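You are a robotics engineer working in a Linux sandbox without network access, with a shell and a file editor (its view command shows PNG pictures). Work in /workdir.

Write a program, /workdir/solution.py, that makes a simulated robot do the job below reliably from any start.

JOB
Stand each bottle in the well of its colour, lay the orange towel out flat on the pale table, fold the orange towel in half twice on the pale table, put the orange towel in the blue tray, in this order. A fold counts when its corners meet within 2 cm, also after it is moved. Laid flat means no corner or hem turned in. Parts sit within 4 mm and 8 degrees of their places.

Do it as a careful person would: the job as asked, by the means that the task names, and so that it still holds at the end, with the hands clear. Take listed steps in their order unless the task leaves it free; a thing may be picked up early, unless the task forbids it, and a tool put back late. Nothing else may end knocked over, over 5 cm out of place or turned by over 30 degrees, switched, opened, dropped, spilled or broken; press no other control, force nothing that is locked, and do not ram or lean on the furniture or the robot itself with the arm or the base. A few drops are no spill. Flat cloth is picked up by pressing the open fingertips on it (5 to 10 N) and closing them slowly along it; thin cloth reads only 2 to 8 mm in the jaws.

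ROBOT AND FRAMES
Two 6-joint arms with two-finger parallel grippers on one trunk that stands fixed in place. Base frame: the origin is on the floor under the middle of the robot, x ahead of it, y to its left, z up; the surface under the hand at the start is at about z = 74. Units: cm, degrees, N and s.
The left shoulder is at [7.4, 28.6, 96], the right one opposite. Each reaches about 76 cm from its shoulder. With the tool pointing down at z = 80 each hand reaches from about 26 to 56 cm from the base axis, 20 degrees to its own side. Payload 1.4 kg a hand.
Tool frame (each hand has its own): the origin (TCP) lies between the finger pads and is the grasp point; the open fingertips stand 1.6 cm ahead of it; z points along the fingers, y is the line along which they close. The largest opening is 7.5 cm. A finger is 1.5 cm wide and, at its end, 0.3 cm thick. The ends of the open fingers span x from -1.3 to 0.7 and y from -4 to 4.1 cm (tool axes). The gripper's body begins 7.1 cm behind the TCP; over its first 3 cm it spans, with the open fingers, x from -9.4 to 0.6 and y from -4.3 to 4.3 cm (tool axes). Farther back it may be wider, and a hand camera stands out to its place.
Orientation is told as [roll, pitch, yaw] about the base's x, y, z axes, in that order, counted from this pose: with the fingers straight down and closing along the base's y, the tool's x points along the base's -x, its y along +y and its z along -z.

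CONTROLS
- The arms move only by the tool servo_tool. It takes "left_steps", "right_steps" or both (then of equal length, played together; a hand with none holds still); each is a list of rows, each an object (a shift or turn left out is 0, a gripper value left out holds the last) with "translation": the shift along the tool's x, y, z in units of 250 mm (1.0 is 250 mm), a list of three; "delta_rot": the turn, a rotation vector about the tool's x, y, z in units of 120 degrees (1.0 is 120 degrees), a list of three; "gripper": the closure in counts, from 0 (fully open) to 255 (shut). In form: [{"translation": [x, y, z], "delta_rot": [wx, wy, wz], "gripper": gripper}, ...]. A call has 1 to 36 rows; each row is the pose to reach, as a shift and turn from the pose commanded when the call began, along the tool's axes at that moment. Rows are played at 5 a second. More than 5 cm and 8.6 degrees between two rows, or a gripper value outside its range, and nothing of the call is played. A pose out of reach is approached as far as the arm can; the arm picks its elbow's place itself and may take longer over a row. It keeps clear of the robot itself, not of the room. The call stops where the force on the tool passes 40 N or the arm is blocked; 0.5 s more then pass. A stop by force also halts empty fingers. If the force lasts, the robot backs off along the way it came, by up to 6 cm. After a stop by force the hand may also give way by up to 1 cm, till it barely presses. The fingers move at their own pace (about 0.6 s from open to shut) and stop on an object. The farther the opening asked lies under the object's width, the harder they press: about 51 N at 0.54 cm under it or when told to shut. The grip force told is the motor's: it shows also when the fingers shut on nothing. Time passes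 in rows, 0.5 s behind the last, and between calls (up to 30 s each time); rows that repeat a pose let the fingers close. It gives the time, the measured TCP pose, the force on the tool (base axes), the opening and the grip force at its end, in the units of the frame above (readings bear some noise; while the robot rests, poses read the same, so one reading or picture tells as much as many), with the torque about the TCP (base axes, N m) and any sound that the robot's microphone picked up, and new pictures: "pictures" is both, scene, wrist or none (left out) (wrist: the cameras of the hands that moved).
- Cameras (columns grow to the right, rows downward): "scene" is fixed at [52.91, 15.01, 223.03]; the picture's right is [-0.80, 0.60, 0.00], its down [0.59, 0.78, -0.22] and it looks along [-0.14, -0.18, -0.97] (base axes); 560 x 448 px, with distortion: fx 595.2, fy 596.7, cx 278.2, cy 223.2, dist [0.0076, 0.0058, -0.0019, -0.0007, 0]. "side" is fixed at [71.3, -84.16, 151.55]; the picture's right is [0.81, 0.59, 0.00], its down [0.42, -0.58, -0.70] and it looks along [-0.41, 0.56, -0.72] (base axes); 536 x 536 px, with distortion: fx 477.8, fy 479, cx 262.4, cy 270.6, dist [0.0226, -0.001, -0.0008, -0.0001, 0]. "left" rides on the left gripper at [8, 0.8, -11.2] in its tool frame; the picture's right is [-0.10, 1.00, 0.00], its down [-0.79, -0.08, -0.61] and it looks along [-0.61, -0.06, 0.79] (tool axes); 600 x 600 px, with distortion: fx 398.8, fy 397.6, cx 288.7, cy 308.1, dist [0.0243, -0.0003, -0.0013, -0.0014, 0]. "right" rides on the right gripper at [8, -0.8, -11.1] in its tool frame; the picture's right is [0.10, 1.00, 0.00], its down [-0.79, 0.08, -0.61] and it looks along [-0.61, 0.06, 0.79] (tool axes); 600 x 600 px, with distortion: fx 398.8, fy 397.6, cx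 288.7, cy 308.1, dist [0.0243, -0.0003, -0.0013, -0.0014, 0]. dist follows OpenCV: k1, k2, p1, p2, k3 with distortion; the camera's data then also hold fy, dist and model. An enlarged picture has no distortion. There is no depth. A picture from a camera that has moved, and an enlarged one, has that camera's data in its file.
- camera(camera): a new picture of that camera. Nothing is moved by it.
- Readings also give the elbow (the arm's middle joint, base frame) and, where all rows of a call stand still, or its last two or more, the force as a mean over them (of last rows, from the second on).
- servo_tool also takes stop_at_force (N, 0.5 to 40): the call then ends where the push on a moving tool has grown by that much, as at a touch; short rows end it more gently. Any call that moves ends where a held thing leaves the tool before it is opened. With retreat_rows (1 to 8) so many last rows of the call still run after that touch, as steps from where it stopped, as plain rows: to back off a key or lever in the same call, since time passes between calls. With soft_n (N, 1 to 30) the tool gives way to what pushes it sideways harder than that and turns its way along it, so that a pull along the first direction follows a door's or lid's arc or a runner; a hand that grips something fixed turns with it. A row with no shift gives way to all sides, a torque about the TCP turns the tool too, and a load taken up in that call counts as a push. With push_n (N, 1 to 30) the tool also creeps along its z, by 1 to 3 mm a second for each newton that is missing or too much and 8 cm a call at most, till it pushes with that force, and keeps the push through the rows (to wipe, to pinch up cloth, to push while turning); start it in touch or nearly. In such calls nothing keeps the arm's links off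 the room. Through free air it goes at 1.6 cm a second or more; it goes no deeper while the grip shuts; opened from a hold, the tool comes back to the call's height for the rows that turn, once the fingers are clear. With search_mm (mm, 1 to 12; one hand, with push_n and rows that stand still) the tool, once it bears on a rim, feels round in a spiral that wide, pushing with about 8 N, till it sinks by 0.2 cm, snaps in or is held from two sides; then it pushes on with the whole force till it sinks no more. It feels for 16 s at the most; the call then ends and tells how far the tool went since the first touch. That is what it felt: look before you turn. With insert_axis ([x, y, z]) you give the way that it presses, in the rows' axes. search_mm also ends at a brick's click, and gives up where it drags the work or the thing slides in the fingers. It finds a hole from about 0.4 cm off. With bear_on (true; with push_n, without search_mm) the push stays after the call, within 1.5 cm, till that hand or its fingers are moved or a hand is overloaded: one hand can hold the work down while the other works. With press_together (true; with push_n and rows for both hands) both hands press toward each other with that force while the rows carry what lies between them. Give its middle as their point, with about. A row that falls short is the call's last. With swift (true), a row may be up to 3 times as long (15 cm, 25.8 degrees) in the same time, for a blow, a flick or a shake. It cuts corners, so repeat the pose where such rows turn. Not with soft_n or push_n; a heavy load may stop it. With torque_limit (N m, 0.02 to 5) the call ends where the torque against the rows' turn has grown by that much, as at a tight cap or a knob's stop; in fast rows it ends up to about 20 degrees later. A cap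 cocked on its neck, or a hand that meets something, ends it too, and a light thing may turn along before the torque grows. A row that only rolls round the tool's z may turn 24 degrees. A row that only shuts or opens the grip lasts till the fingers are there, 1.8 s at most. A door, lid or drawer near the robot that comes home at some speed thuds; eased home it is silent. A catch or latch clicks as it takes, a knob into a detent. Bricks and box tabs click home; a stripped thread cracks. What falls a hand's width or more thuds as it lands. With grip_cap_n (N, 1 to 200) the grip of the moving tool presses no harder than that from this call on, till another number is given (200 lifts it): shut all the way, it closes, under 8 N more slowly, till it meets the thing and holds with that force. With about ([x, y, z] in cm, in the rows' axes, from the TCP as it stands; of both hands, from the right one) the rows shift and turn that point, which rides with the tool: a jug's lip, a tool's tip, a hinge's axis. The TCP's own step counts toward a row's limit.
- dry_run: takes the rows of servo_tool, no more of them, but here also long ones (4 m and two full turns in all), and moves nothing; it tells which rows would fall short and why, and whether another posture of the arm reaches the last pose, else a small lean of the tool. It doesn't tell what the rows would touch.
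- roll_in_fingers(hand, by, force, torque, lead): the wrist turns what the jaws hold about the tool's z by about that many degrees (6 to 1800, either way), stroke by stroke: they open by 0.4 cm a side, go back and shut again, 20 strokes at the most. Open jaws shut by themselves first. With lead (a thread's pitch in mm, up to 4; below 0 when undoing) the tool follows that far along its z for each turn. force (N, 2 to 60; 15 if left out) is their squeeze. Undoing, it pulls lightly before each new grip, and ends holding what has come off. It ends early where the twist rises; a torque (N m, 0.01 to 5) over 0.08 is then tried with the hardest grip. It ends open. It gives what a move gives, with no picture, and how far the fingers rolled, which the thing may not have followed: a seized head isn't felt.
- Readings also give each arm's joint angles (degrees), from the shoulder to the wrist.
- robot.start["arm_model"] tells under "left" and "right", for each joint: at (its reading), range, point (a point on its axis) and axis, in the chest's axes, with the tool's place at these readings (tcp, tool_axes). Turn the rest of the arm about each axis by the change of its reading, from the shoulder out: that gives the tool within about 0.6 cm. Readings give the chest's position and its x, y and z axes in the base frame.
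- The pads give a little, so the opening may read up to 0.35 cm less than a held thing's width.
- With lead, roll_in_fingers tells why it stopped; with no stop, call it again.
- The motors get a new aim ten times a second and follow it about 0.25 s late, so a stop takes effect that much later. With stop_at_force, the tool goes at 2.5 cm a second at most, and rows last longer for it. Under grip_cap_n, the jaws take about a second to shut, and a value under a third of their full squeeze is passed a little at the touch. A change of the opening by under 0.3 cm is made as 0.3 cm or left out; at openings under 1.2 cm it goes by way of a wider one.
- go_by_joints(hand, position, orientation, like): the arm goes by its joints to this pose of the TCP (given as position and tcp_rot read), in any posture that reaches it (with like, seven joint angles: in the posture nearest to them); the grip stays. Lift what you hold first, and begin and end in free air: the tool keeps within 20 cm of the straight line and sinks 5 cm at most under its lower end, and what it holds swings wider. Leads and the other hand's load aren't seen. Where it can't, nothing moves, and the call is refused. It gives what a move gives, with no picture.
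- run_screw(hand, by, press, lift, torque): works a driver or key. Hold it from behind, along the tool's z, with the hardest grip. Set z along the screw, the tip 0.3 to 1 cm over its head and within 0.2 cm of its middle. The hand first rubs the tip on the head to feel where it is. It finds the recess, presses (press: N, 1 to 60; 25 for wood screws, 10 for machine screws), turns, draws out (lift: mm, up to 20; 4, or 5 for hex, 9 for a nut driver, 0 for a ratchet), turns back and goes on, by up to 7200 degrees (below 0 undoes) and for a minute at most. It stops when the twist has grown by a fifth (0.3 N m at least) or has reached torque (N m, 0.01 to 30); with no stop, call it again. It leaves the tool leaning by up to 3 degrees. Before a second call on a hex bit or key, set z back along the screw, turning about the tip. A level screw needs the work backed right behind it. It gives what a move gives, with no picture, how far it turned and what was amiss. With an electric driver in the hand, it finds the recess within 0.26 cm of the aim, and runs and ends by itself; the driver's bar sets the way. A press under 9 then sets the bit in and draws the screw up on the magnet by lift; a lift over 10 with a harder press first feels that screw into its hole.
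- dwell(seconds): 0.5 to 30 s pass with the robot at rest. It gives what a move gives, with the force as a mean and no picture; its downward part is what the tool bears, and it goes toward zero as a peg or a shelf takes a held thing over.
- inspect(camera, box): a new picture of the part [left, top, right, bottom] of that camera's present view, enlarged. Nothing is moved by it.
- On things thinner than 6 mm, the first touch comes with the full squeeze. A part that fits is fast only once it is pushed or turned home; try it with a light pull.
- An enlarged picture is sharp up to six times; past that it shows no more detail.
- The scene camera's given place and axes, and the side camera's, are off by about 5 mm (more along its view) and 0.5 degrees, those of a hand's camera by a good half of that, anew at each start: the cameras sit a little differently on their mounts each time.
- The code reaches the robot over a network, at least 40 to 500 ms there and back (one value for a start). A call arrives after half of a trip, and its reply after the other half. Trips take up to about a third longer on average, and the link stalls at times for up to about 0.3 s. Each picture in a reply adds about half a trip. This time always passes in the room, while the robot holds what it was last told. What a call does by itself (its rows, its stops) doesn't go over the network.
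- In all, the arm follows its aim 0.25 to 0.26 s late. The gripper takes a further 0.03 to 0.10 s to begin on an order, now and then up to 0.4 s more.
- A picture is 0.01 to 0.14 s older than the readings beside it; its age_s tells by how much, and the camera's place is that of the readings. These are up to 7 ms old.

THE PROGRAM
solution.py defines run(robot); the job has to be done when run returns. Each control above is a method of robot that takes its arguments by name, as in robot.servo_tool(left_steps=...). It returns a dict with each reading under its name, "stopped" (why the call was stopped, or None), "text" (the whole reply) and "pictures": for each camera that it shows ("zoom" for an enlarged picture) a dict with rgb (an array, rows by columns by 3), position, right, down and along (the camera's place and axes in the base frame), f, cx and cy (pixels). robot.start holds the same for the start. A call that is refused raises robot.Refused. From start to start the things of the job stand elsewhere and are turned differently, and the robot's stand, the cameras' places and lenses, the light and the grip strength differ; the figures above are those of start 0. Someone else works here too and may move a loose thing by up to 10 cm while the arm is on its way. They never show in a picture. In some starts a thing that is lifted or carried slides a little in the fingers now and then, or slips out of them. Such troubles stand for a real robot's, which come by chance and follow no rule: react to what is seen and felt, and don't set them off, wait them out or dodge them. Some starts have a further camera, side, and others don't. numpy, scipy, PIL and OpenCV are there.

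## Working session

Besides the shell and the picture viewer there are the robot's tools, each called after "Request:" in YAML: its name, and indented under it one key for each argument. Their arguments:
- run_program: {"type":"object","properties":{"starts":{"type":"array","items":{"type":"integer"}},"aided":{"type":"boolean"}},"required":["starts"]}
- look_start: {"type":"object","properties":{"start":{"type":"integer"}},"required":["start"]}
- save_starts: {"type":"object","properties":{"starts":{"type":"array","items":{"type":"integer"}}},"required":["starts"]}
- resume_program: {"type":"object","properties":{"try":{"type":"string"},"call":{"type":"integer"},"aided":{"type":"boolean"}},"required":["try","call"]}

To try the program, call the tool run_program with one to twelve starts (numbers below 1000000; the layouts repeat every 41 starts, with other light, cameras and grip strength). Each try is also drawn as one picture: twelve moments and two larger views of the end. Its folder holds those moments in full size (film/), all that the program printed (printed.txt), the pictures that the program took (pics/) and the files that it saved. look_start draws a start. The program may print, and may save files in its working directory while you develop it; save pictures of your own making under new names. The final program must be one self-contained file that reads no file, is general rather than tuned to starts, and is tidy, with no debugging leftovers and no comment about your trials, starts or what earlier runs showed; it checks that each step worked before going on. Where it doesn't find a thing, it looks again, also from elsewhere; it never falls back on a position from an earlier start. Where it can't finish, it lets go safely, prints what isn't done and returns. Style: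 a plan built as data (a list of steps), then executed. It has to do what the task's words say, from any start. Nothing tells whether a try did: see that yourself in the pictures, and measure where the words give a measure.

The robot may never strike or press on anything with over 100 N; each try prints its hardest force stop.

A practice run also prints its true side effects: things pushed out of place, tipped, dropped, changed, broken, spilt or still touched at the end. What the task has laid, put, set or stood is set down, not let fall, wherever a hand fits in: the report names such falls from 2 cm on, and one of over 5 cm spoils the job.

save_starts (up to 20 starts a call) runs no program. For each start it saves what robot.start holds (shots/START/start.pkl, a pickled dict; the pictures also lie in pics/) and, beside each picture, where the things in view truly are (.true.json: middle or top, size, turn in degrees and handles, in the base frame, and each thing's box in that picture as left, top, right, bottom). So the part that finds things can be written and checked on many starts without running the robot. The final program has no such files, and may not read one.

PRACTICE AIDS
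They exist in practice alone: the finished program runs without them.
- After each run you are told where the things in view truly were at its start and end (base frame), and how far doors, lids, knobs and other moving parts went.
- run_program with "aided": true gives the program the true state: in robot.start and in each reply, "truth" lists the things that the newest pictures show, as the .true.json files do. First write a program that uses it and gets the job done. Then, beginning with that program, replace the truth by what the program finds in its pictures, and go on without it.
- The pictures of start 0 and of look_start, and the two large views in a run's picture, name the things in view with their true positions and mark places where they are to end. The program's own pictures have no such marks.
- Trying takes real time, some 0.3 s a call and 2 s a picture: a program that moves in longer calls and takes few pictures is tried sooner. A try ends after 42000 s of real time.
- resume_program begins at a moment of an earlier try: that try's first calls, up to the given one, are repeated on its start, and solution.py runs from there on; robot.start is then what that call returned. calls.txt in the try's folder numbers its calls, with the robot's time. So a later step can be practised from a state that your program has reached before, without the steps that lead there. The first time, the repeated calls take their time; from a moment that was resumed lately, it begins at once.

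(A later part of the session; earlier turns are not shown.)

```bash
cd /workdir && python3 dev/s.py 041_start25 7 265 0 999; grep -E "TRUE|TOWEL" runs/041_start25/log.txt | cut -c1-260 | head -40; wc -l src/*.py
```

```text
23
[8 0s] TOWEL area 662.86 at [41.87 -8.46] 4.06 sides [21.79 29.12 22.07 29.37] ragged 0.68 flaws [0.3, 0.5, 0.1, 0.1]
[8 0s]       TRUE [ 28.3 -20.1  74.9  56.6 -17.7  76.6  57.3 -18.6  74.3  27.9 -20.7  74.3] top 76.6 open 0.51 gaps03,12,01,23 [ 0.72  1.14 28.4  29.47]
[18 208s]       TRUE [ 31.  -17.2  80.6  56.5 -17.7  76.6  57.2 -18.7  74.3  31.6 -17.9  77.8] top 80.6 open 0.47 gaps03,12,01,23 [ 0.92  1.22 25.5  25.61]
[22 211s]       TRUE [ 36.1 -18.1  84.9  56.5 -17.7  76.6  57.2 -18.7  74.3  37.2 -17.8  82.1] top 84.9 open 0.38 gaps03,12,01,23 [ 1.14  1.22 20.4  20.02]
[26 216s]       TRUE [ 53.3 -17.   80.2  56.7 -17.6  76.7  57.3 -18.7  74.4  53.3 -16.2  77.3] top 80.2 open 0.26 gaps03,12,01,23 [0.8  1.25 3.45 4.72]
[32 227s] TOWEL area 342.78 at [49.56 -7.87] 5.06 sides [22.72 14.89 22.64 13.93] ragged 0.59 flaws [0.6, 0.2, 10.7, 0.6]
[32 227s]       TRUE [ 58.1 -18.7  75.8  57.3 -18.3  75.1  57.4 -18.7  74.3  56.  -17.8  77.2] top 77.9 open 0.27 gaps03,12,01,23 [2.28 0.41 0.89 1.66]
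[40 240s]       TRUE [ 57.8 -19.2  75.7  57.1 -18.8  75.1  57.2 -19.2  74.3  55.9 -18.3  77.1] top 81.1 open 0.21 gaps03,12,01,23 [2.1  0.41 0.81 1.58]
[45 248s]       TRUE [ 31.4 -49.   81.4  32.1 -49.2  80.8  33.9 -47.8  78.8  31.  -50.6  84.5] top 94.7 open 0.14 gaps03,12,01,23 [1.65 2.28 0.73 4.03]
[48 252s]       TRUE [ 31.3 -46.6  74.9  32.2 -47.1  74.7  34.  -47.5  74.7  30.6 -48.9  78.1] top 81.3 open 0.2 gaps03,12,01,23 [2.4  1.84 1.03 3.68]
[54 258s] TOWEL area 288.87 at [ 41.94 -44.45] -9.67 sides [13.85 21.01 14.12 19.96] ragged 2.46 flaws [1.4, 55.2, 0.3, 3.0, 53.6, 0.7]
[54 258s]       TRUE [ 31.1 -46.5  74.9  32.1 -46.9  74.7  33.9 -47.5  74.7  30.5 -48.7  77.9] top 79.2 open 0.23 gaps03,12,01,23 [2.28 1.9  1.08 3.61]
[57 260s] TOWEL area 295.29 at [ 41.84 -45.07] -9.45 sides [14.04 21.25 14.55 20.02] ragged 2.58 flaws [1.3, 55.5, 0.3, 2.8, 51.4, 0.8]
[57 260s]       TRUE [ 31.1 -46.5  74.9  32.1 -46.9  74.7  33.9 -47.5  74.7  30.5 -48.7  77.9] top 79.2 open 0.23 gaps03,12,01,23 [2.28 1.9  1.08 3.61]
[60 263s] TOWEL area 295.19 at [ 41.85 -45.07] -9.64 sides [14.1  21.22 14.55 20.  ] ragged 2.61 flaws [1.4, 55.5, 0.4, 3.0, 57.7, 0.8]
[60 263s]       TRUE [ 31.1 -46.5  74.9  32.1 -46.9  74.7  33.9 -47.5  74.7  30.5 -48.7  77.9] top 79.2 open 0.23 gaps03,12,01,23 [2.28 1.9  1.08 3.61]
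[63 265s] TOWEL area 295.18 at [ 41.94 -45.08] -9.56 sides [14.16 21.25 14.38 20.  ] ragged 2.57 flaws [0.9, 55.0, 0.3, 3.2, 54.2, 0.7]
[63 265s]       TRUE [ 31.1 -46.5  74.9  32.1 -46.9  74.7  33.9 -47.5  74.7  30.5 -48.7  77.9] top 79.2 open 0.23 gaps03,12,01,23 [2.28 1.9  1.08 3.61]
[66 268s] TOWEL area 295.13 at [ 41.94 -45.07] -9.44 sides [14.12 21.2  14.37 20.01] ragged 2.57 flaws [1.0, 55.0, 0.3, 3.2, 54.6, 0.8]
[66 268s]       TRUE [ 31.1 -46.5  74.9  32.1 -46.9  74.7  33.9 -47.5  74.7  30.5 -48.7  77.9] top 79.2 open 0.23 gaps03,12,01,23 [2.28 1.9  1.08 3.61]
    63 src/dbg.py
    22 src/e1.py
    22 src/e2.py
    26 src/e3.py
    74 src/lib0.py
   105 src/old_p6.py
   513 src/p1_base.py
   184 src/p2_reach.py
   149 src/p3_calibrate.py
   286 src/p4_see.py
   323 src/p5_bottles.py
   101 src/p6_towel_see.py
   162 src/p7_cloth.py
   413 src/p8_towel.py
    75 src/p9_job.py
    13 src/res.py
    57 src/t1.py
    14 src/t10.py
    11 src/t11.py
    23 src/t12.py
    29 src/t13.py
     5 src/t14.py
     9 src/t15.py
    19 src/t16.py
     7 src/t17.py
     5 src/t18.py
    27 src/t2.py
    40 src/t3.py
    42 src/t4.py
    40 src/t5.py
    35 src/t6.py
    37 src/t7.py
    19 src/t8.py
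    15 src/t9.py
     6 src/tb.py
    29 src/tcommon.py
    30 src/tfold.py
     6 src/tt.py
  3036 total
```

```bash
cd /workdir && cat src/p7_cloth.py
```

```text
# ---------------------------------------------------------------- handling cloth

EMPTY_JAWS = 0.12
SPLAY = 36.0
TILTS = combinations(*[range(-105, 106, 15)] * 3).T
TILTS = TILTS[norm(TILTS) <= 106]
PLATE_BERTH = OWN_BODY[0]._replace(rounding=1.5)

# One finger pins the cloth at the anchor. The other starts outside it, lower by the tilt, and
# sweeps along the bearing inward.
Pinch = namedtuple("Pinch", "anchor inward opening tilt")


def best_pair(poses, costs):
    """The least cost for one or both hands, and the pose or row of poses that each takes for it."""
    if len(poses) == 1:
        (hand, total), = costs.items()
        return total.min(), {hand: chosen(poses[hand], total.argmin())}
    few = {hand: np.argsort(costs[hand])[:90] for hand in HANDS}
    (left, radii), (right, _) = (arm_balls(hand, chosen(poses[hand], few[hand]), HAND_ROOM)
                                 for hand in HANDS)
    gap = norm(left[:, None, ..., :7, None, :] - right[..., None, :7, :]) - radii[:7, None] - radii[:7]
    total = (costs["left"][few["left"], None] + costs["right"][few["right"]]
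             + tightness(gap.reshape(*gap.shape[:2], -1).min(-1)))
    picks = np.unravel_index(total.argmin(), total.shape)
    return total.min(), {hand: chosen(poses[hand], few[hand][k]) for hand, k in zip(HANDS, picks)}


def to_inner_finger(pinch, R):
    return R[..., 1] * np.sign(R[..., 1] @ heading(pinch.inward))[..., None]


def plan_pinches(rig, pinches, obstacles, freedom, then=None):
    """The cost and the hands' poses for their pinches.

    freedom tells how far the jaws may turn, and then gives each hand a motion that is to follow.
    """
    off, flip, lean = combinations(freedom * np.arange(-2, 3) / 1.5, (90, -90), range(-36, 43, 6))
    poses, costs, obstacles = {}, {}, obstacles + [PLATE_BERTH]
    for hand, pinch in pinches.items():
        R = attitude(pinch.inward + flip + off, lean, -np.sign(flip) * pinch.tilt)
        tips = pinch.anchor - pinch.opening / 2 * to_inner_finger(pinch, R)
        # A leaning finger stands on one corner of its end.
        tips += 0.5 * R[..., 0] * np.clip(3 * R[:, 2:, 0], -1, 1)
        poses[hand] = low = tip_pose(tips, R)
        other = rig.arms[opposite(hand)].aim if len(pinches) == 1 else None
        costs[hand] = (off / freedom) ** 2 + (lean / 25) ** 2 + sum(
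            awkwardness(rig, hand, shifted(low, z * UP), obstacles, pinch.opening, other) / 2
            for z in (0, 7, TRAVEL_Z - pinch.anchor[2]))
        if then:
            later = awkwardness(rig, hand, joined(then[hand], low), obstacles)
            change = np.hypot(np.subtract.outer(off + flip, off + flip), np.subtract.outer(lean, lean))
            costs[hand] += np.minimum((later + (change / 20) ** 2).min(1), 30)
    return best_pair(poses, costs)


def hover(rig, poses, obstacles, opening):
    """Bring open hands a little over their poses, from above."""
    approach(rig, {hand: aloft(pose) for hand, pose in poses.items()}, obstacles, opening=opening)
    rig.travel({hand: [shifted(pose, z * UP) for z in (7, 5)] for hand, pose in poses.items()})


def pinch_cloth(rig, pinches, poses):
    """From above: press the open fingertips on the cloth, close them along it and lift it.

    Gives the point of the cloth that each hand pinned.
    """
    rig.travel({hand: [shifted(pose, z * UP) for z in (2.5, 1, 0)] for hand, pose in poses.items()},
               loaded=True)
    for hand, pinch in pinches.items():
        pose, inner = poses[hand], to_inner_finger(pinch, poses[hand].R)
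        widths = np.r_[[pinch.opening] * 4, np.arange(pinch.opening, 1.2, -0.5), 0]
        # Rows in which the hand stands still would each wait for the fingers.
        way = [shifted(pose, inner * [1, 1, -1] * (pinch.opening - width) / 2
                       + 0.12 * (1 - k % 2) * pose.R[:, 0]) for k, width in enumerate(widths)]
        press = {"push_n": 6, "insert_axis": (-UP @ pose.R).tolist()}
        if rig.move({hand: way}, opening=widths, **press):
            rig.set_jaws([hand], 0.0, **press)
    pinned = {hand: rig.arms[hand].tip for hand in poses}
    rig.travel({hand: [Pose(rig.arms[hand].pose.p + 3.5 * UP, pose.R)]
                for hand, pose in poses.items()}, speed=8)
    check_hold(rig, poses)
    return pinned


def holding(rig):
    return [hand for hand, arm in rig.arms.items() if EMPTY_JAWS < arm.opening < 3]


def check_hold(rig, hands):
    for hand in hands:
        if hand not in holding(rig):
            raise Trouble(f"the {hand} hand holds no cloth")


def carry(rig, stations, obstacles, **options):
    """Lead held cloth through stations.

    A station is ({hand: the fingertip's place with the tool's axes}, how far these may turn).
    """
    poses = {hand: arm.aim for hand, arm in rig.arms.items()}
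    ways, obstacles = {hand: [] for hand in stations[0][0]}, obstacles + [PLATE_BERTH]
    for tips, freedom in stations:
        between = unit(tips["left"].p - tips["right"].p) if len(tips) > 1 else np.zeros(3)
        turned = (norm(TILTS) ** 2 - 0.5 * (TILTS @ between) ** 2) / freedom ** 2
        choices, costs = {}, {}
        for hand, tip in tips.items():
            choices[hand] = tip_pose(tip.p, turn_by(TILTS) @ tip.R)
            motion = norm(inverse(hand, choices[hand]) - inverse(hand, poses[hand]))
            other = None if len(tips) > 1 else poses[opposite(hand)]
            costs[hand] = (turned + (motion / 120) ** 2
                           + awkwardness(rig, hand, choices[hand], obstacles, other=other))
        cost, best = best_pair(choices, costs)
        dbg("  carry", [(h[0], tips[h].p, turn_vector(best[h].R @ tips[h].R.T).round()) for h in tips], cost)  #dbg
        if np.isinf(cost):
            raise Trouble("the cloth cannot be carried there")
        poses.update(best)
        for hand in tips:
            ways[hand].append(best[hand])
    stopped = rig.move(ways, loaded=len(ways) > 1, **options)
    if stopped and (stopped == OUT_OF_REACH or "stop_at_force" not in options):
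        raise Trouble(stopped)
    check_hold(rig, ways)


def station(yaws, line, ahead, height, span, splay, freedom):
    """Hands over a line on the table; splay turns their jaws toward the corners' diagonals."""
    return {hand: Pose(placed(line, [ahead, HANDS[hand] * span / 2, height]),
                       line.R @ attitude(yaw + HANDS[hand] * splay))
            for hand, yaw in yaws.items()}, freedom


def yaw_to_cloth(pinch, pose):
    return 90 * np.sign(wrapped(yaw_of(pose.R) - pinch.inward))


def let_go(rig, outward, obstacles, pat=False):
    """Open the jaws with the inner fingers at rest, and leave each the way that its hem points.

    With pat, those fingers dab the hem down as they pass over it.
    """
    aims, widths = {hand: rig.arms[hand].aim for hand in outward}, np.arange(1.5, 5.6)

    def leg(hand, width, along, rise):
        aim = aims[hand]
        drift = aim.R[:, 1] * np.sign(aim.R[:, 1] @ outward[hand])
        pose = shifted(aim, drift * (width - 0.5) / 2 + along * outward[hand] + rise * UP)
        lowest = placed(pose, FINGERTIP)[2] - abs(drift[2]) * width / 2
        return shifted(pose, max(TABLE_Z + 0.9 - lowest, 0) * UP)

    def room_along(hand, way):
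        return min(clearance(hand, stacked(way), obstacles + [PLATE_BERTH], widths[-1]).min(), 0.3)

    rig.move({hand: [leg(hand, w, 0, 0) for w in widths] for hand in aims}, opening=widths, loaded=True)
    dabs = [(at + 0.2 * k, rise) for at in (0.7, 1.8) for k, rise in enumerate((0.2, -1.1, -1.1, 0.3))]
    path = dabs + [(3, 2), (3.5, 4)] if pat else [(0.6, 0.3), (1, 2), (1.5, 4)]
    rig.move({hand: max(([leg(hand, widths[-1], share * along, rise) for along, rise in path]
                         for share in (1, 0.5, 0)), key=partial(room_along, hand)) for hand in aims},
             speed=6, loaded=True)
    raise_hands(rig, obstacles, outward)
```

```bash
cd /workdir && sed -n 1,420p src/p8_towel.py
```

```text
# ---------------------------------------------------------------- laying the towel flat

WORK_AREA = Grid((17, -62), (70, 16), 4)
HIGH_REACH = 73.8


def survey_tray(rig, room):
    view = rig.look(TABLE.corners())
    with contextlib.suppress(Trouble):
        room.tray = find_tray(view, behind_arms(rig, view.table_points()))
    return view


def survey_towel(rig, room, height=LAYER):
    """With the arms out of the way, find the tray and the towel's outline."""
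    raise_hands(rig, room.obstacles())
    clear_view(rig, WORK_AREA.points(), room.obstacles())
    hidden = partial(behind_arms, rig)
    rough = find_towel(survey_tray(rig, room), hidden).points[::8]
    room.towel = find_towel(rig.look(np.vstack([rough + way for way in circle(3, count=8)])),
                            hidden, height)
    dbg_towel(room)  #dbg


def plan_lane(obstacles):
    """The room beside the flat towel where it fits best, and the frame of its near edge there."""
    x, y, facing = combinations((23, 25, 27), np.arange(-24, 3, 0.5), range(-16, 17, 4))
    x += abs(facing) / 5
    hems = at_height(combinations(np.linspace(-3, 48, 35), TOWEL_WIDTH * np.r_[-0.5, 0.5]).T, 0)
    points = at_height(np.c_[x, y], BOARD_Z)[:, None] + hems @ turn_by(-facing[:, None] * UP)
    gap = np.min([box_distance(box, at_height(points, box.pose.p[2])).min(1) for box in obstacles], 0)
    best = np.argmin(np.maximum(6 - gap, 0) ** 2 + 99 * (gap < -0.4) + ((x - 23) / 2) ** 2
                     + ((y + 5) / 8) ** 2 + (facing / 8) ** 2)
    return gap[best], frame([x[best], y[best], TABLE_Z], facing[best])


def push_tray(rig, room, by):
    """Push the tray's outer wall: from within to move it aside, and from without to bring it back."""
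    before, obstacles = room.tray.p, room.obstacles(but=["tray"])
    wall = -TRAY_SIZE[1] / 2 + 0.2 + 0.9 * np.sign(by)
    tips = placed(room.tray, [[0, wall + 2 * np.sign(by), 2], [0, wall - by, 2]])
    yaw, lean = combinations(bearing(room.tray.R[:, 1]) - np.r_[0, 180], range(-24, 25, 8))[..., None]
    ways = tip_pose(tips, attitude(yaw + [0, 0], lean))
    cost = (lean[:, 0] / 10) ** 2 + awkwardness(rig, "right", ways, obstacles, 7.0).max(1)
    cost += awkwardness(rig, "right", aloft(chosen(ways, np.s_[:, 0])), obstacles, 7.0)
    dbg("push tray", by, cost.min(), yaw[cost.argmin()], lean[cost.argmin()])  #dbg
    if np.isinf(cost.min()):
        raise Trouble("the tray's wall is out of reach")
    start, end = (chosen(ways, (cost.argmin(), k)) for k in (0, 1))
    hover(rig, {"right": start}, room.obstacles(), 7.0)
    rig.go("right", start, stop_at_force=12)
    room.tray_shift += by
    rig.move({"right": [end, shifted(end, unit(start.p - end.p))]}, speed=5)
    rig.move({"right": [shifted(rig.arms["right"].aim, 4 * UP)]})
    survey_towel(rig, room)
    dbg("tray moved", (before - room.tray.p) @ room.tray.R)  #dbg
    room.tray_shift += np.clip((before - room.tray.p) @ room.tray.R[:, 1] / by - 1, -1, 0.3) * by


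def spare_room(room, by=0.0):
    """The room beside the flat towel if the tray is moved aside by so much."""
    tray = slab(shifted(room.tray, -by * room.tray.R[:, 1]), TRAY_SIZE, 0.5)
    return plan_lane(room.obstacles(but=["tray"]) + [tray])[0]


def make_room(rig, room):
    """Move the tray aside as far as the towel needs, over bare table only."""
    need = next((by for by in (3, 4.5, 6, 7.5, 9) if spare_room(room, by) > 4.3), 10)
    beyond = TRAY_SIZE[1] / 2 + np.arange(2.0, need + 2)
    rows = placed(room.tray, at_height(combinations(-beyond, range(-17, 18))[::-1].T, 0))
    clear_view(rig, rows, room.obstacles())
    view = rig.look(rows)
    taken = (sample(wooden(view), view.pixel(rows)) < 0.5) & view.shows(rows, 2) & ~behind_arms(rig, rows)
    blocked = beyond[taken.reshape(len(beyond), -1).mean(1) > 0.15] - TRAY_SIZE[1] / 2
    dbg("make room", need, taken.reshape(len(beyond), -1).mean(1))  #dbg
    by = np.min(blocked - 1.5, initial=need)
    if by < 1:
        raise Trouble("there is no bare table beside the tray")
    push_tray(rig, room, by)


def confirm_towel(rig, hand, point):
    """Make sure, by the camera of a hovering hand, that the towel's edge is still at this point."""
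    outline = find_towel(rig.hand_view(hand), lambda points: points[:, 0] < 0, point[2] - TABLE_Z)
    if norm((outline.points - point)[:, :2]).min() > 2.5:
        raise Trouble("the towel is not where it was")


def take_edge(rig, room, corners, layers, goal, splay):
    """Pinch up the corners of the towel's near edge, to lay them down at the frame goal.

    Gives the hands' yaws to the edge, and where each holds the cloth, counted from its corner.
    """
    line, height, inset = edge_between(*corners), layers * LAYER, 4.0 + 0.4 * layers
    corners, pinches, then = dict(zip(HANDS, corners)), {}, {}
    for hand, side in HANDS.items():
        inward = bearing(line.R[:, 0]) - side * SPLAY
        anchor = corners[hand] + inset * heading(inward - 2 * side * layers) + height * UP
        pinches[hand] = Pinch(anchor, inward, inset + 1.2, 7.0 * (layers - 1))
        end = Pose(placed(goal, local(line, anchor) + 3 * UP),
                   goal.R @ turn("z", side * (splay + SPLAY)))
        then[hand] = joined(end, inverted(Pose(anchor, line.R)))
    cost, poses = plan_pinches(rig, pinches, room.obstacles(), 6, then)
    dbg("take edge", cost, {h: (yaw_of(p.R).round(), p.R[:, 2]) for h, p in poses.items()})  #dbg
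    if np.isinf(cost):
        raise Trouble("the towel's corners are out of reach")
    hover(rig, poses, room.obstacles(), inset + 1.2)
    for hand in HANDS:
        confirm_towel(rig, hand, corners[hand] + (height + 0.5) * UP)
    pinned = pinch_cloth(rig, pinches, poses)
    dbg_hold(rig)  #dbg
    return ({hand: yaw_to_cloth(pinches[hand], poses[hand]) for hand in HANDS},
            {hand: (pinned[hand] - corners[hand]) @ line.R for hand in HANDS})


def corner_pairs(outline):
    """Pairs of a left and a right corner, the likeliest ends of a near, short edge first."""
    pairs = []
    for left, right in itertools.permutations(find_corners(outline), 2):
        line, apart = edge_between(left.point, right.point), norm(left.point - right.point)
        facing = abs(bearing(line.R[:, 0]))
        if facing < 100 and 9 < apart < 36:
            cloth = local(line, outline.points)[:, 0]
            doubt = (np.sqrt(min(left.flaw, 16)) + np.sqrt(min(right.flaw, 16))
                     + max(facing - 30, 0) / 10 + line.p[0] / 4 + min(-cloth.min(), cloth.max()) / 3
                     + abs(apart - TOWEL_WIDTH) / (4 if apart < TOWEL_WIDTH else 2))
            pairs.append((doubt, left, right))
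    return [pair[1:] for pair in sorted(pairs, key=lambda pair: pair[0])]


def is_short_edge(left, right):
    """Whether two corners lie open at the ends of a short edge that faces the robot."""
    facing = bearing(left.point - right.point) - 90
    return (abs(norm(left.point - right.point) - TOWEL_WIDTH + 0.8) < 1.8 and abs(facing) < 45
            and all(corner.flaw < 6 and abs(wrapped(bearing(corner.inward) - facing + 45 * side)) < 20
                    for corner, side in ((left, 1), (right, -1))))


def tip_pinches(outline, corner, depth):
    """Pinches at a tip of the towel, and beside it in case it lies against something."""
    for steps in (0, 10, -10, 20, -20):
        loop = np.roll(outline.points, -norm(outline.points - corner.point).argmin() - steps, 0)
        inward = unit(np.cross(UP, loop[10] - loop[-10]))
        yield Pinch(loop[0] + depth * inward + 1.4 * UP, bearing(inward), 6.2, 8.0)


def plan_tip(rig, room, lane, hand, corners):
    """The first of these corners that a hand can take, with the pinch and the pose for it."""
    later = Pose(placed(lane, [15, 12 * HANDS[hand], 10]), lane.R @ turn("z", -18 * HANDS[hand]))
    for corner in corners:
        for pinch in tip_pinches(room.towel, corner, 4.3 + 0.5 * (room.misses % 3)):
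            then = {hand: joined(later, inverted(frame(pinch.anchor, pinch.inward)))}
            cost, poses = plan_pinches(rig, {hand: pinch}, room.obstacles(), 12, then)
            dbg("tip", hand, pinch.anchor, round(pinch.inward), corner.flaw, cost)  #dbg
            if np.isfinite(cost):
                return corner, pinch, poses[hand]
    raise Trouble(f"no tip of the towel is in reach of the {hand} hand")


def take_tip(rig, room, hand, pinch, pose):
    hover(rig, {hand: pose}, room.obstacles(), pinch.opening)
    room.misses += 1
    pinch_cloth(rig, {hand: pinch}, {hand: pose})
    room.misses = 0
    return {hand: yaw_to_cloth(pinch, pose)}


def take_tips(rig, room, lane):
    """Pinch up one tip of a crumpled towel, draw its neighbour out of the folds, and add that one.

    Gives the yaws to the cloth of those hands that got hold of it.
    """
    obstacles, pairs = room.obstacles(), corner_pairs(room.towel)
    corners = [pair[0] for pair in pairs] + find_corners(room.towel)
    first, pinch, pose = plan_tip(rig, room, lane, "left", corners)
    yaws = take_tip(rig, room, "left", pinch, pose)
    aslant = turn_by(50 * heading(pinch.inward - 90)) @ attitude(pinch.inward + yaws["left"])
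    neighbours = [right.point for left, right in pairs if left is first]
    for second, draw in itertools.product(neighbours[:1], (21, 25)):
        way = heading(bearing(first.point - second) - 33)
        spot = np.clip(second + draw * way + 17 * UP, [27, -30, 0], [58, lane.p[1] + 16, 99])
        carry(rig, [({"left": Pose(spot, aslant)}, 30)], obstacles, speed=12)
        track = second + np.arange(draw - 8)[:, None] * way
        clear_view(rig, track.mean(0) + circle(12), obstacles, ["right"])
        room.towel = find_towel(rig.look_around(track.mean(0), 22), partial(behind_arms, rig))
        dbg_side(rig)  #dbg
        rated = [(norm(track - corner.point).min(), corner) for corner in find_corners(room.towel)]
        rated.sort(key=lambda pair: pair[0] / 3 + np.sqrt(min(pair[1].flaw, 25)))
        try:
            plan = plan_tip(rig, room, lane, "right", [corner for off, corner in rated if off < 10])
            return {**yaws, **take_tip(rig, room, "right", *plan[1:])}
        except Trouble:
            dbg("second tip:", sys.exc_info()[1])  #dbg
            rig.set_jaws(["right"], 5.0)
            raise_hands(rig, obstacles, ["right"])
    return yaws


def shake_out(rig, room, lane, yaws):
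    """Let the held towel hang free, and lay it away from the robot so that its free end lies open."""
    over, obstacles, span = partial(station, yaws, lane), room.obstacles(), 0
    if len(yaws) == 2:
        slack = min(hand_span(rig), 21)
        carry(rig, [over(12, 24, slack, -SPLAY, 60), over(12, 42, slack, 0, 60)], obstacles)
        carry(rig, [over(12, 42, 34, 0, 60)], obstacles, stop_at_force=7)
        span = hand_span(rig) - 0.7
        dbg("span", span)  #dbg
    if span > TOWEL_WIDTH + 2:
        carry(rig, [over(12, 48, 22, 0, 60)], obstacles)
        rig.set_jaws(["right"], 5.0)
        del yaws["right"]
    if len(yaws) == 1:
        make_way(rig, "right", obstacles)
    span, top = (span, 45.5) if len(yaws) == 2 else (12, 51)
    carry(rig, [over(1.5, top, span, 0, 60)], obstacles, speed=12, rest=4)
    dbg_side(rig)  #dbg
    # The free end has to touch down slowly and at a flat angle, or its hem gets tucked under.
    for speed, path in ((6, [(3, top - 1), (18, top - 8)]), (15, [(26, 28), (33, 17), (37, 5)])):
        carry(rig, [over(*place, span, 0, 60) for place in path], obstacles, speed=speed)
    let_go(rig, dict.fromkeys(yaws, -lane.R[:, 0]), obstacles)


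def hand_span(rig):
    return norm(rig.arms["left"].tip - rig.arms["right"].tip)


def taut_span(width, holds):
    return width + holds["left"][1] - holds["right"][1] + 1.4


def glance(rig, near, height):
    """The outline of what lies beyond the frame near, while the hands hold the towel."""
    view = rig.look(placed(near, rectangle(46, TOWEL_WIDTH + 10) + [29, 0, 0]))
    return find_towel(view, partial(behind_arms, rig), height)


def draw_out(rig, room, lane, line, yaws, holds):
    """Lift the held short edge, set the free end down far away, and draw the towel back."""
    over, obstacles, span = partial(station, yaws), room.obstacles(), taut_span(TOWEL_WIDTH, holds)
    reach = next(ahead for ahead in np.arange(52, 0, -0.5) if all(
        norm((placed(lane, [ahead, side * span / 2, 0]) - shoulder(hand))[:2]) < HIGH_REACH
        for hand, side in HANDS.items()))
    carry(rig, [over(line, 4, 9, span, -SPLAY, 30), over(line, 8, 28, span, -20, 45),
                over(lane, 26, 47, span, 0, 60), over(lane, reach, 45.5, span, 0, 60)],
          obstacles, speed=16, rest=4)
    dbg_side(rig)  #dbg
    carry(rig, [over(lane, reach - back, height, span, 0, 60)
                for back, height in ((0, 43.3), (3, 41.3), (7, 38.5))], obstacles, speed=6)
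    dbg_side(rig)  #dbg
    carry(rig, [over(lane, reach - 19, 27, span, -10, 45), over(lane, reach - 30, 16, span, -20, 30)],
          obstacles, speed=12)
    far = find_far_edge(glance(rig, lane, LAYER), lane, TOWEL_WIDTH)
    ahead, aside, _ = local(lane, far.p)
    end = shifted(lane, lane.R @ [np.clip(ahead - 42.8, 0.5, 7), np.clip(aside, -1.5, 1.5), 0])
    dbg("far edge", ahead, aside, bearing(far.R[:, 0]) - bearing(lane.R[:, 0]), reach)  #dbg
    carry(rig, [over(end, 6, 7, span, -SPLAY, 20), over(end, 0, 1.6, span, -SPLAY, 15)],
          obstacles + [PLATE_BERTH._replace(rounding=3.8)], speed=10)
    dbg_hold(rig)  #dbg
    let_go(rig, {hand: -lane.R @ heading(-side * SPLAY) for hand, side in HANDS.items()},
           obstacles, pat=True)


def flatten_towel(rig, room):
    """Hanging free opens one end of the towel, so it is laid out one way and then the other."""
    lane = plan_lane(room.obstacles())[1]
    edge = next(([left.point, right.point] for left, right in corner_pairs(room.towel)
                 if is_short_edge(left, right)), None)
    shaken, room.shaken = room.shaken, False
    if edge and shaken:
        draw_out(rig, room, lane, edge_between(*edge), *take_edge(rig, room, edge, 1, lane, -SPLAY))
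    else:
        shake_out(rig, room, lane, take_tips(rig, room, lane))
        room.shaken = True
    survey_towel(rig, room)


def lies_flat(room):
    sheet = fit_sheet(room.towel)
    sharp = [corner for corner in find_corners(room.towel) if corner.flaw < 6]
    return (len(sharp) == 4 and sheet.ragged < 1.0
            and np.all(abs(sheet.sides - 2 * [TOWEL_WIDTH, TOWEL_LENGTH]) < 1.1))


# ---------------------------------------------------------------- folding and putting away

def plan_slide(rig, obstacles, now, goal, spot):
    """The cost and the hands' ways for sliding the towel by a spot and by the one opposite it."""
    twist = wrapped(bearing(goal.R[:, 0]) - bearing(now.R[:, 0]))
    yaw, lean, later = combinations(range(-180, 180, 15), *[range(-30, 31, 15)] * 2)[..., None]
    shares = np.linspace(0, 1, 7)
    frames = Pose(now.p + np.minimum(2 * shares[:, None], 1) * (goal.p - now.p),
                  turn("z", shares * twist) @ now.R)
    R = attitude(yaw + shares * twist, lean + shares * (later - lean))
    ways = {hand: tip_pose(frames.p + frames.R @ at_height(side * np.array(spot), 2 * LAYER), R)
            for hand, side in HANDS.items()}
    return best_pair(ways, {
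        hand: (np.hypot(lean, later)[:, 0] / 30) ** 2
        + awkwardness(rig, hand, way, obstacles, 6.0).max(1)
        + awkwardness(rig, hand, aloft(chosen(way, np.s_[:, 0])), obstacles, 6.0)
        for hand, way in ways.items()})


def turn_towel(rig, room):
    """Press open fingers on the halved towel and slide it round, so that its hems lie to the right."""
    obstacles, sheet = room.obstacles(), fit_sheet(room.towel)
    lane = plan_lane(obstacles)[1]
    facing = bearing(sheet.pose.R[:, 0]) - 90 * (sheet.sides[0] < sheet.sides[1])
    for twist, ahead, spot in itertools.product((-92, -80), (18.5, 15.5), [(-7.5, 10.5), (-7.5, 7.5)]):
        goal = Pose(placed(lane, [ahead, 0, 0]), lane.R @ turn("z", twist))
        cost, ways = plan_slide(rig, obstacles, frame(sheet.pose.p, facing), goal, spot)
        dbg("slide", spot, twist, cost, {h: (yaw_of(w.R)[[0, -1]], w.R[[0, -1], 2, 0]) for h, w in ways.items()})  #dbg
        if np.isfinite(cost):
            break
    else:
        raise Trouble("the halved towel cannot be turned where it lies")
    hover(rig, {hand: chosen(way, 0) for hand, way in ways.items()}, obstacles, 6.0)
    rig.travel({hand: [chosen(way, 0)] for hand, way in ways.items()}, speed=8, loaded=True)
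    rig.travel({hand: [chosen(way, k) for k in (0, 0, 0, *range(len(way.p)))]
                for hand, way in ways.items()}, speed=5, push_n=2)
    rig.move({hand: [shifted(arm.aim, 2.5 * UP)] for hand, arm in rig.arms.items()})
    survey_towel(rig, room, 2 * LAYER)


def fold_towel(rig, room, layers):
    """Lay the near edge on the far one."""
    sheet, obstacles = fit_sheet(room.towel), room.obstacles()
    near, width = edge_between(*sheet.corners[:2]), sheet.sides[0]
    # Lifting the whole towel's edge high draws its far end into reach. Its upper half is laid a
    # little to the left, where the second fold will need less cloth for the inner layer.
    lift, aside = ((6, 27), 0.6) if layers == 1 else ((9, 8), 0.0)
    yaws, holds = take_edge(rig, room, sheet.corners[:2], layers,
                            Pose(placed(near, [22, 0, 0]), near.R), SPLAY)
    over, span = partial(station, yaws), taut_span(width, holds)

    def ending(short):
        return edge_between(*(placed(far, holds[hand] * [-1, 1, 0] + [-by, aside + side * width / 2, 0])
                              for (hand, side), by in zip(HANDS.items(), short)))

    carry(rig, [over(near, 5, 6, span, -SPLAY, 25), over(near, *lift, span, -15, 25)],
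          obstacles, speed=12)
    far = find_far_edge(glance(rig, near, layers * LAYER), near, sheet.sides[2] + 0.3)
    dbg("far edge", local(near, far.p), bearing(far.R[:, 0]) - bearing(near.R[:, 0]), holds)  #dbg
    dbg_side(rig)  #dbg
    end, height = ending([3, 3]), 0.8 + 2 * LAYER * layers
    carry(rig, [over(end, -9, 7.5 + lift[1] / 4, span, 5, 25), over(end, -4, 7, span, 22, 25),
                over(end, 0, height + 1.3, span, SPLAY, 25)], obstacles, speed=10)
    # The crease rolls on by half of the way that the hands go.
    behind = None if layers > 1 else find_crease(glance(rig, near, 2 * LAYER), far, width, 22.1)
    end = ending([0.6, 0.6] if behind is None else 3 - np.clip(2 * behind, 0, 5))
    carry(rig, [over(end, 0, height, span, SPLAY, 25)], obstacles, speed=5)
    dbg_hold(rig)  #dbg
    let_go(rig, {hand: far.R @ heading(side * SPLAY) for hand, side in HANDS.items()},
           obstacles, pat=True)
    survey_towel(rig, room, 2 * layers * LAYER)


def has_size(room, width, length, tolerance):
    """Whether the towel is a neat rectangle, so wide across the table and so long ahead."""
    sheet = fit_sheet(room.towel)
    return sheet.ragged < tolerance and np.all(abs(sheet.sides - 2 * [width, length]) < tolerance)


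def is_turned(room):
    return has_size(room, 22.1, 29.6, 1.1)


def is_halved(room):
    return has_size(room, 29.6, 22.1, 1.1) or is_turned(room)


def is_quartered(room):
    return has_size(room, 22.3, 14.7, 1.2)


def is_stowed(room):
    inside = np.all(abs(local(room.tray, room.towel.points))[:, :2] < TRAY_SIZE[:2] / 2)
    return inside and has_size(room, 14.7, 22.0, 2.0)


def put_in_tray(rig, room):
    """Take the folded towel by its second crease, which holds all layers, and trail it in."""
    hand, obstacles = "right", room.obstacles(but=["tray"])
    crease = edge_between(*fit_sheet(room.towel).corners[:2])
    pinch = Pinch(placed(crease, [5.5, -1, 4 * LAYER]), bearing(crease.R[:, 0]), FULL_OPENING, 15.0)

    def place():
        return Pose(placed(room.tray, [0, 7, 0.4]), room.tray.R @ turn("z", -90))

    then = joined(shifted(place(), 5 * UP), inverted(crease))
    cost, poses = plan_pinches(rig, {hand: pinch}, room.obstacles(), 4, {hand: then})
    dbg("put", cost, yaw_of(poses[hand].R), poses[hand].R[:, 2])  #dbg
    if np.isinf(cost):
        raise Trouble("the folded towel is out of reach")
    hover(rig, poses, room.obstacles(), pinch.opening)
    confirm_towel(rig, hand, crease.p + 2 * UP)
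    pinch_cloth(rig, {hand: pinch}, poses)
    dbg_hold(rig, True)  #dbg

    def over(line, ahead, height, lean):
        R = line.R @ turn("y", -lean) @ crease.R.T @ poses[hand].R
        return {hand: Pose(placed(line, [ahead, -1, height]), R)}, 15

    carry(rig, [over(crease, 7, 8, 8), over(crease, 10, 17, 15)], obstacles, speed=10)
    survey_tray(rig, room)
    carry(rig, [over(place(), 11, 17, 18)], obstacles, speed=10, rest=2)
    dbg_hold(rig, True)  #dbg
    carry(rig, [over(place(), 10, 10, 20), over(place(), 7, 5.5, 12), over(place(), 4.8, 2.8, 0)],
          obstacles, speed=6)
    dbg_hold(rig, True)  #dbg
    let_go(rig, {hand: room.tray.R[:, 1]}, obstacles)
    survey_towel(rig, room, 4 * LAYER)
```

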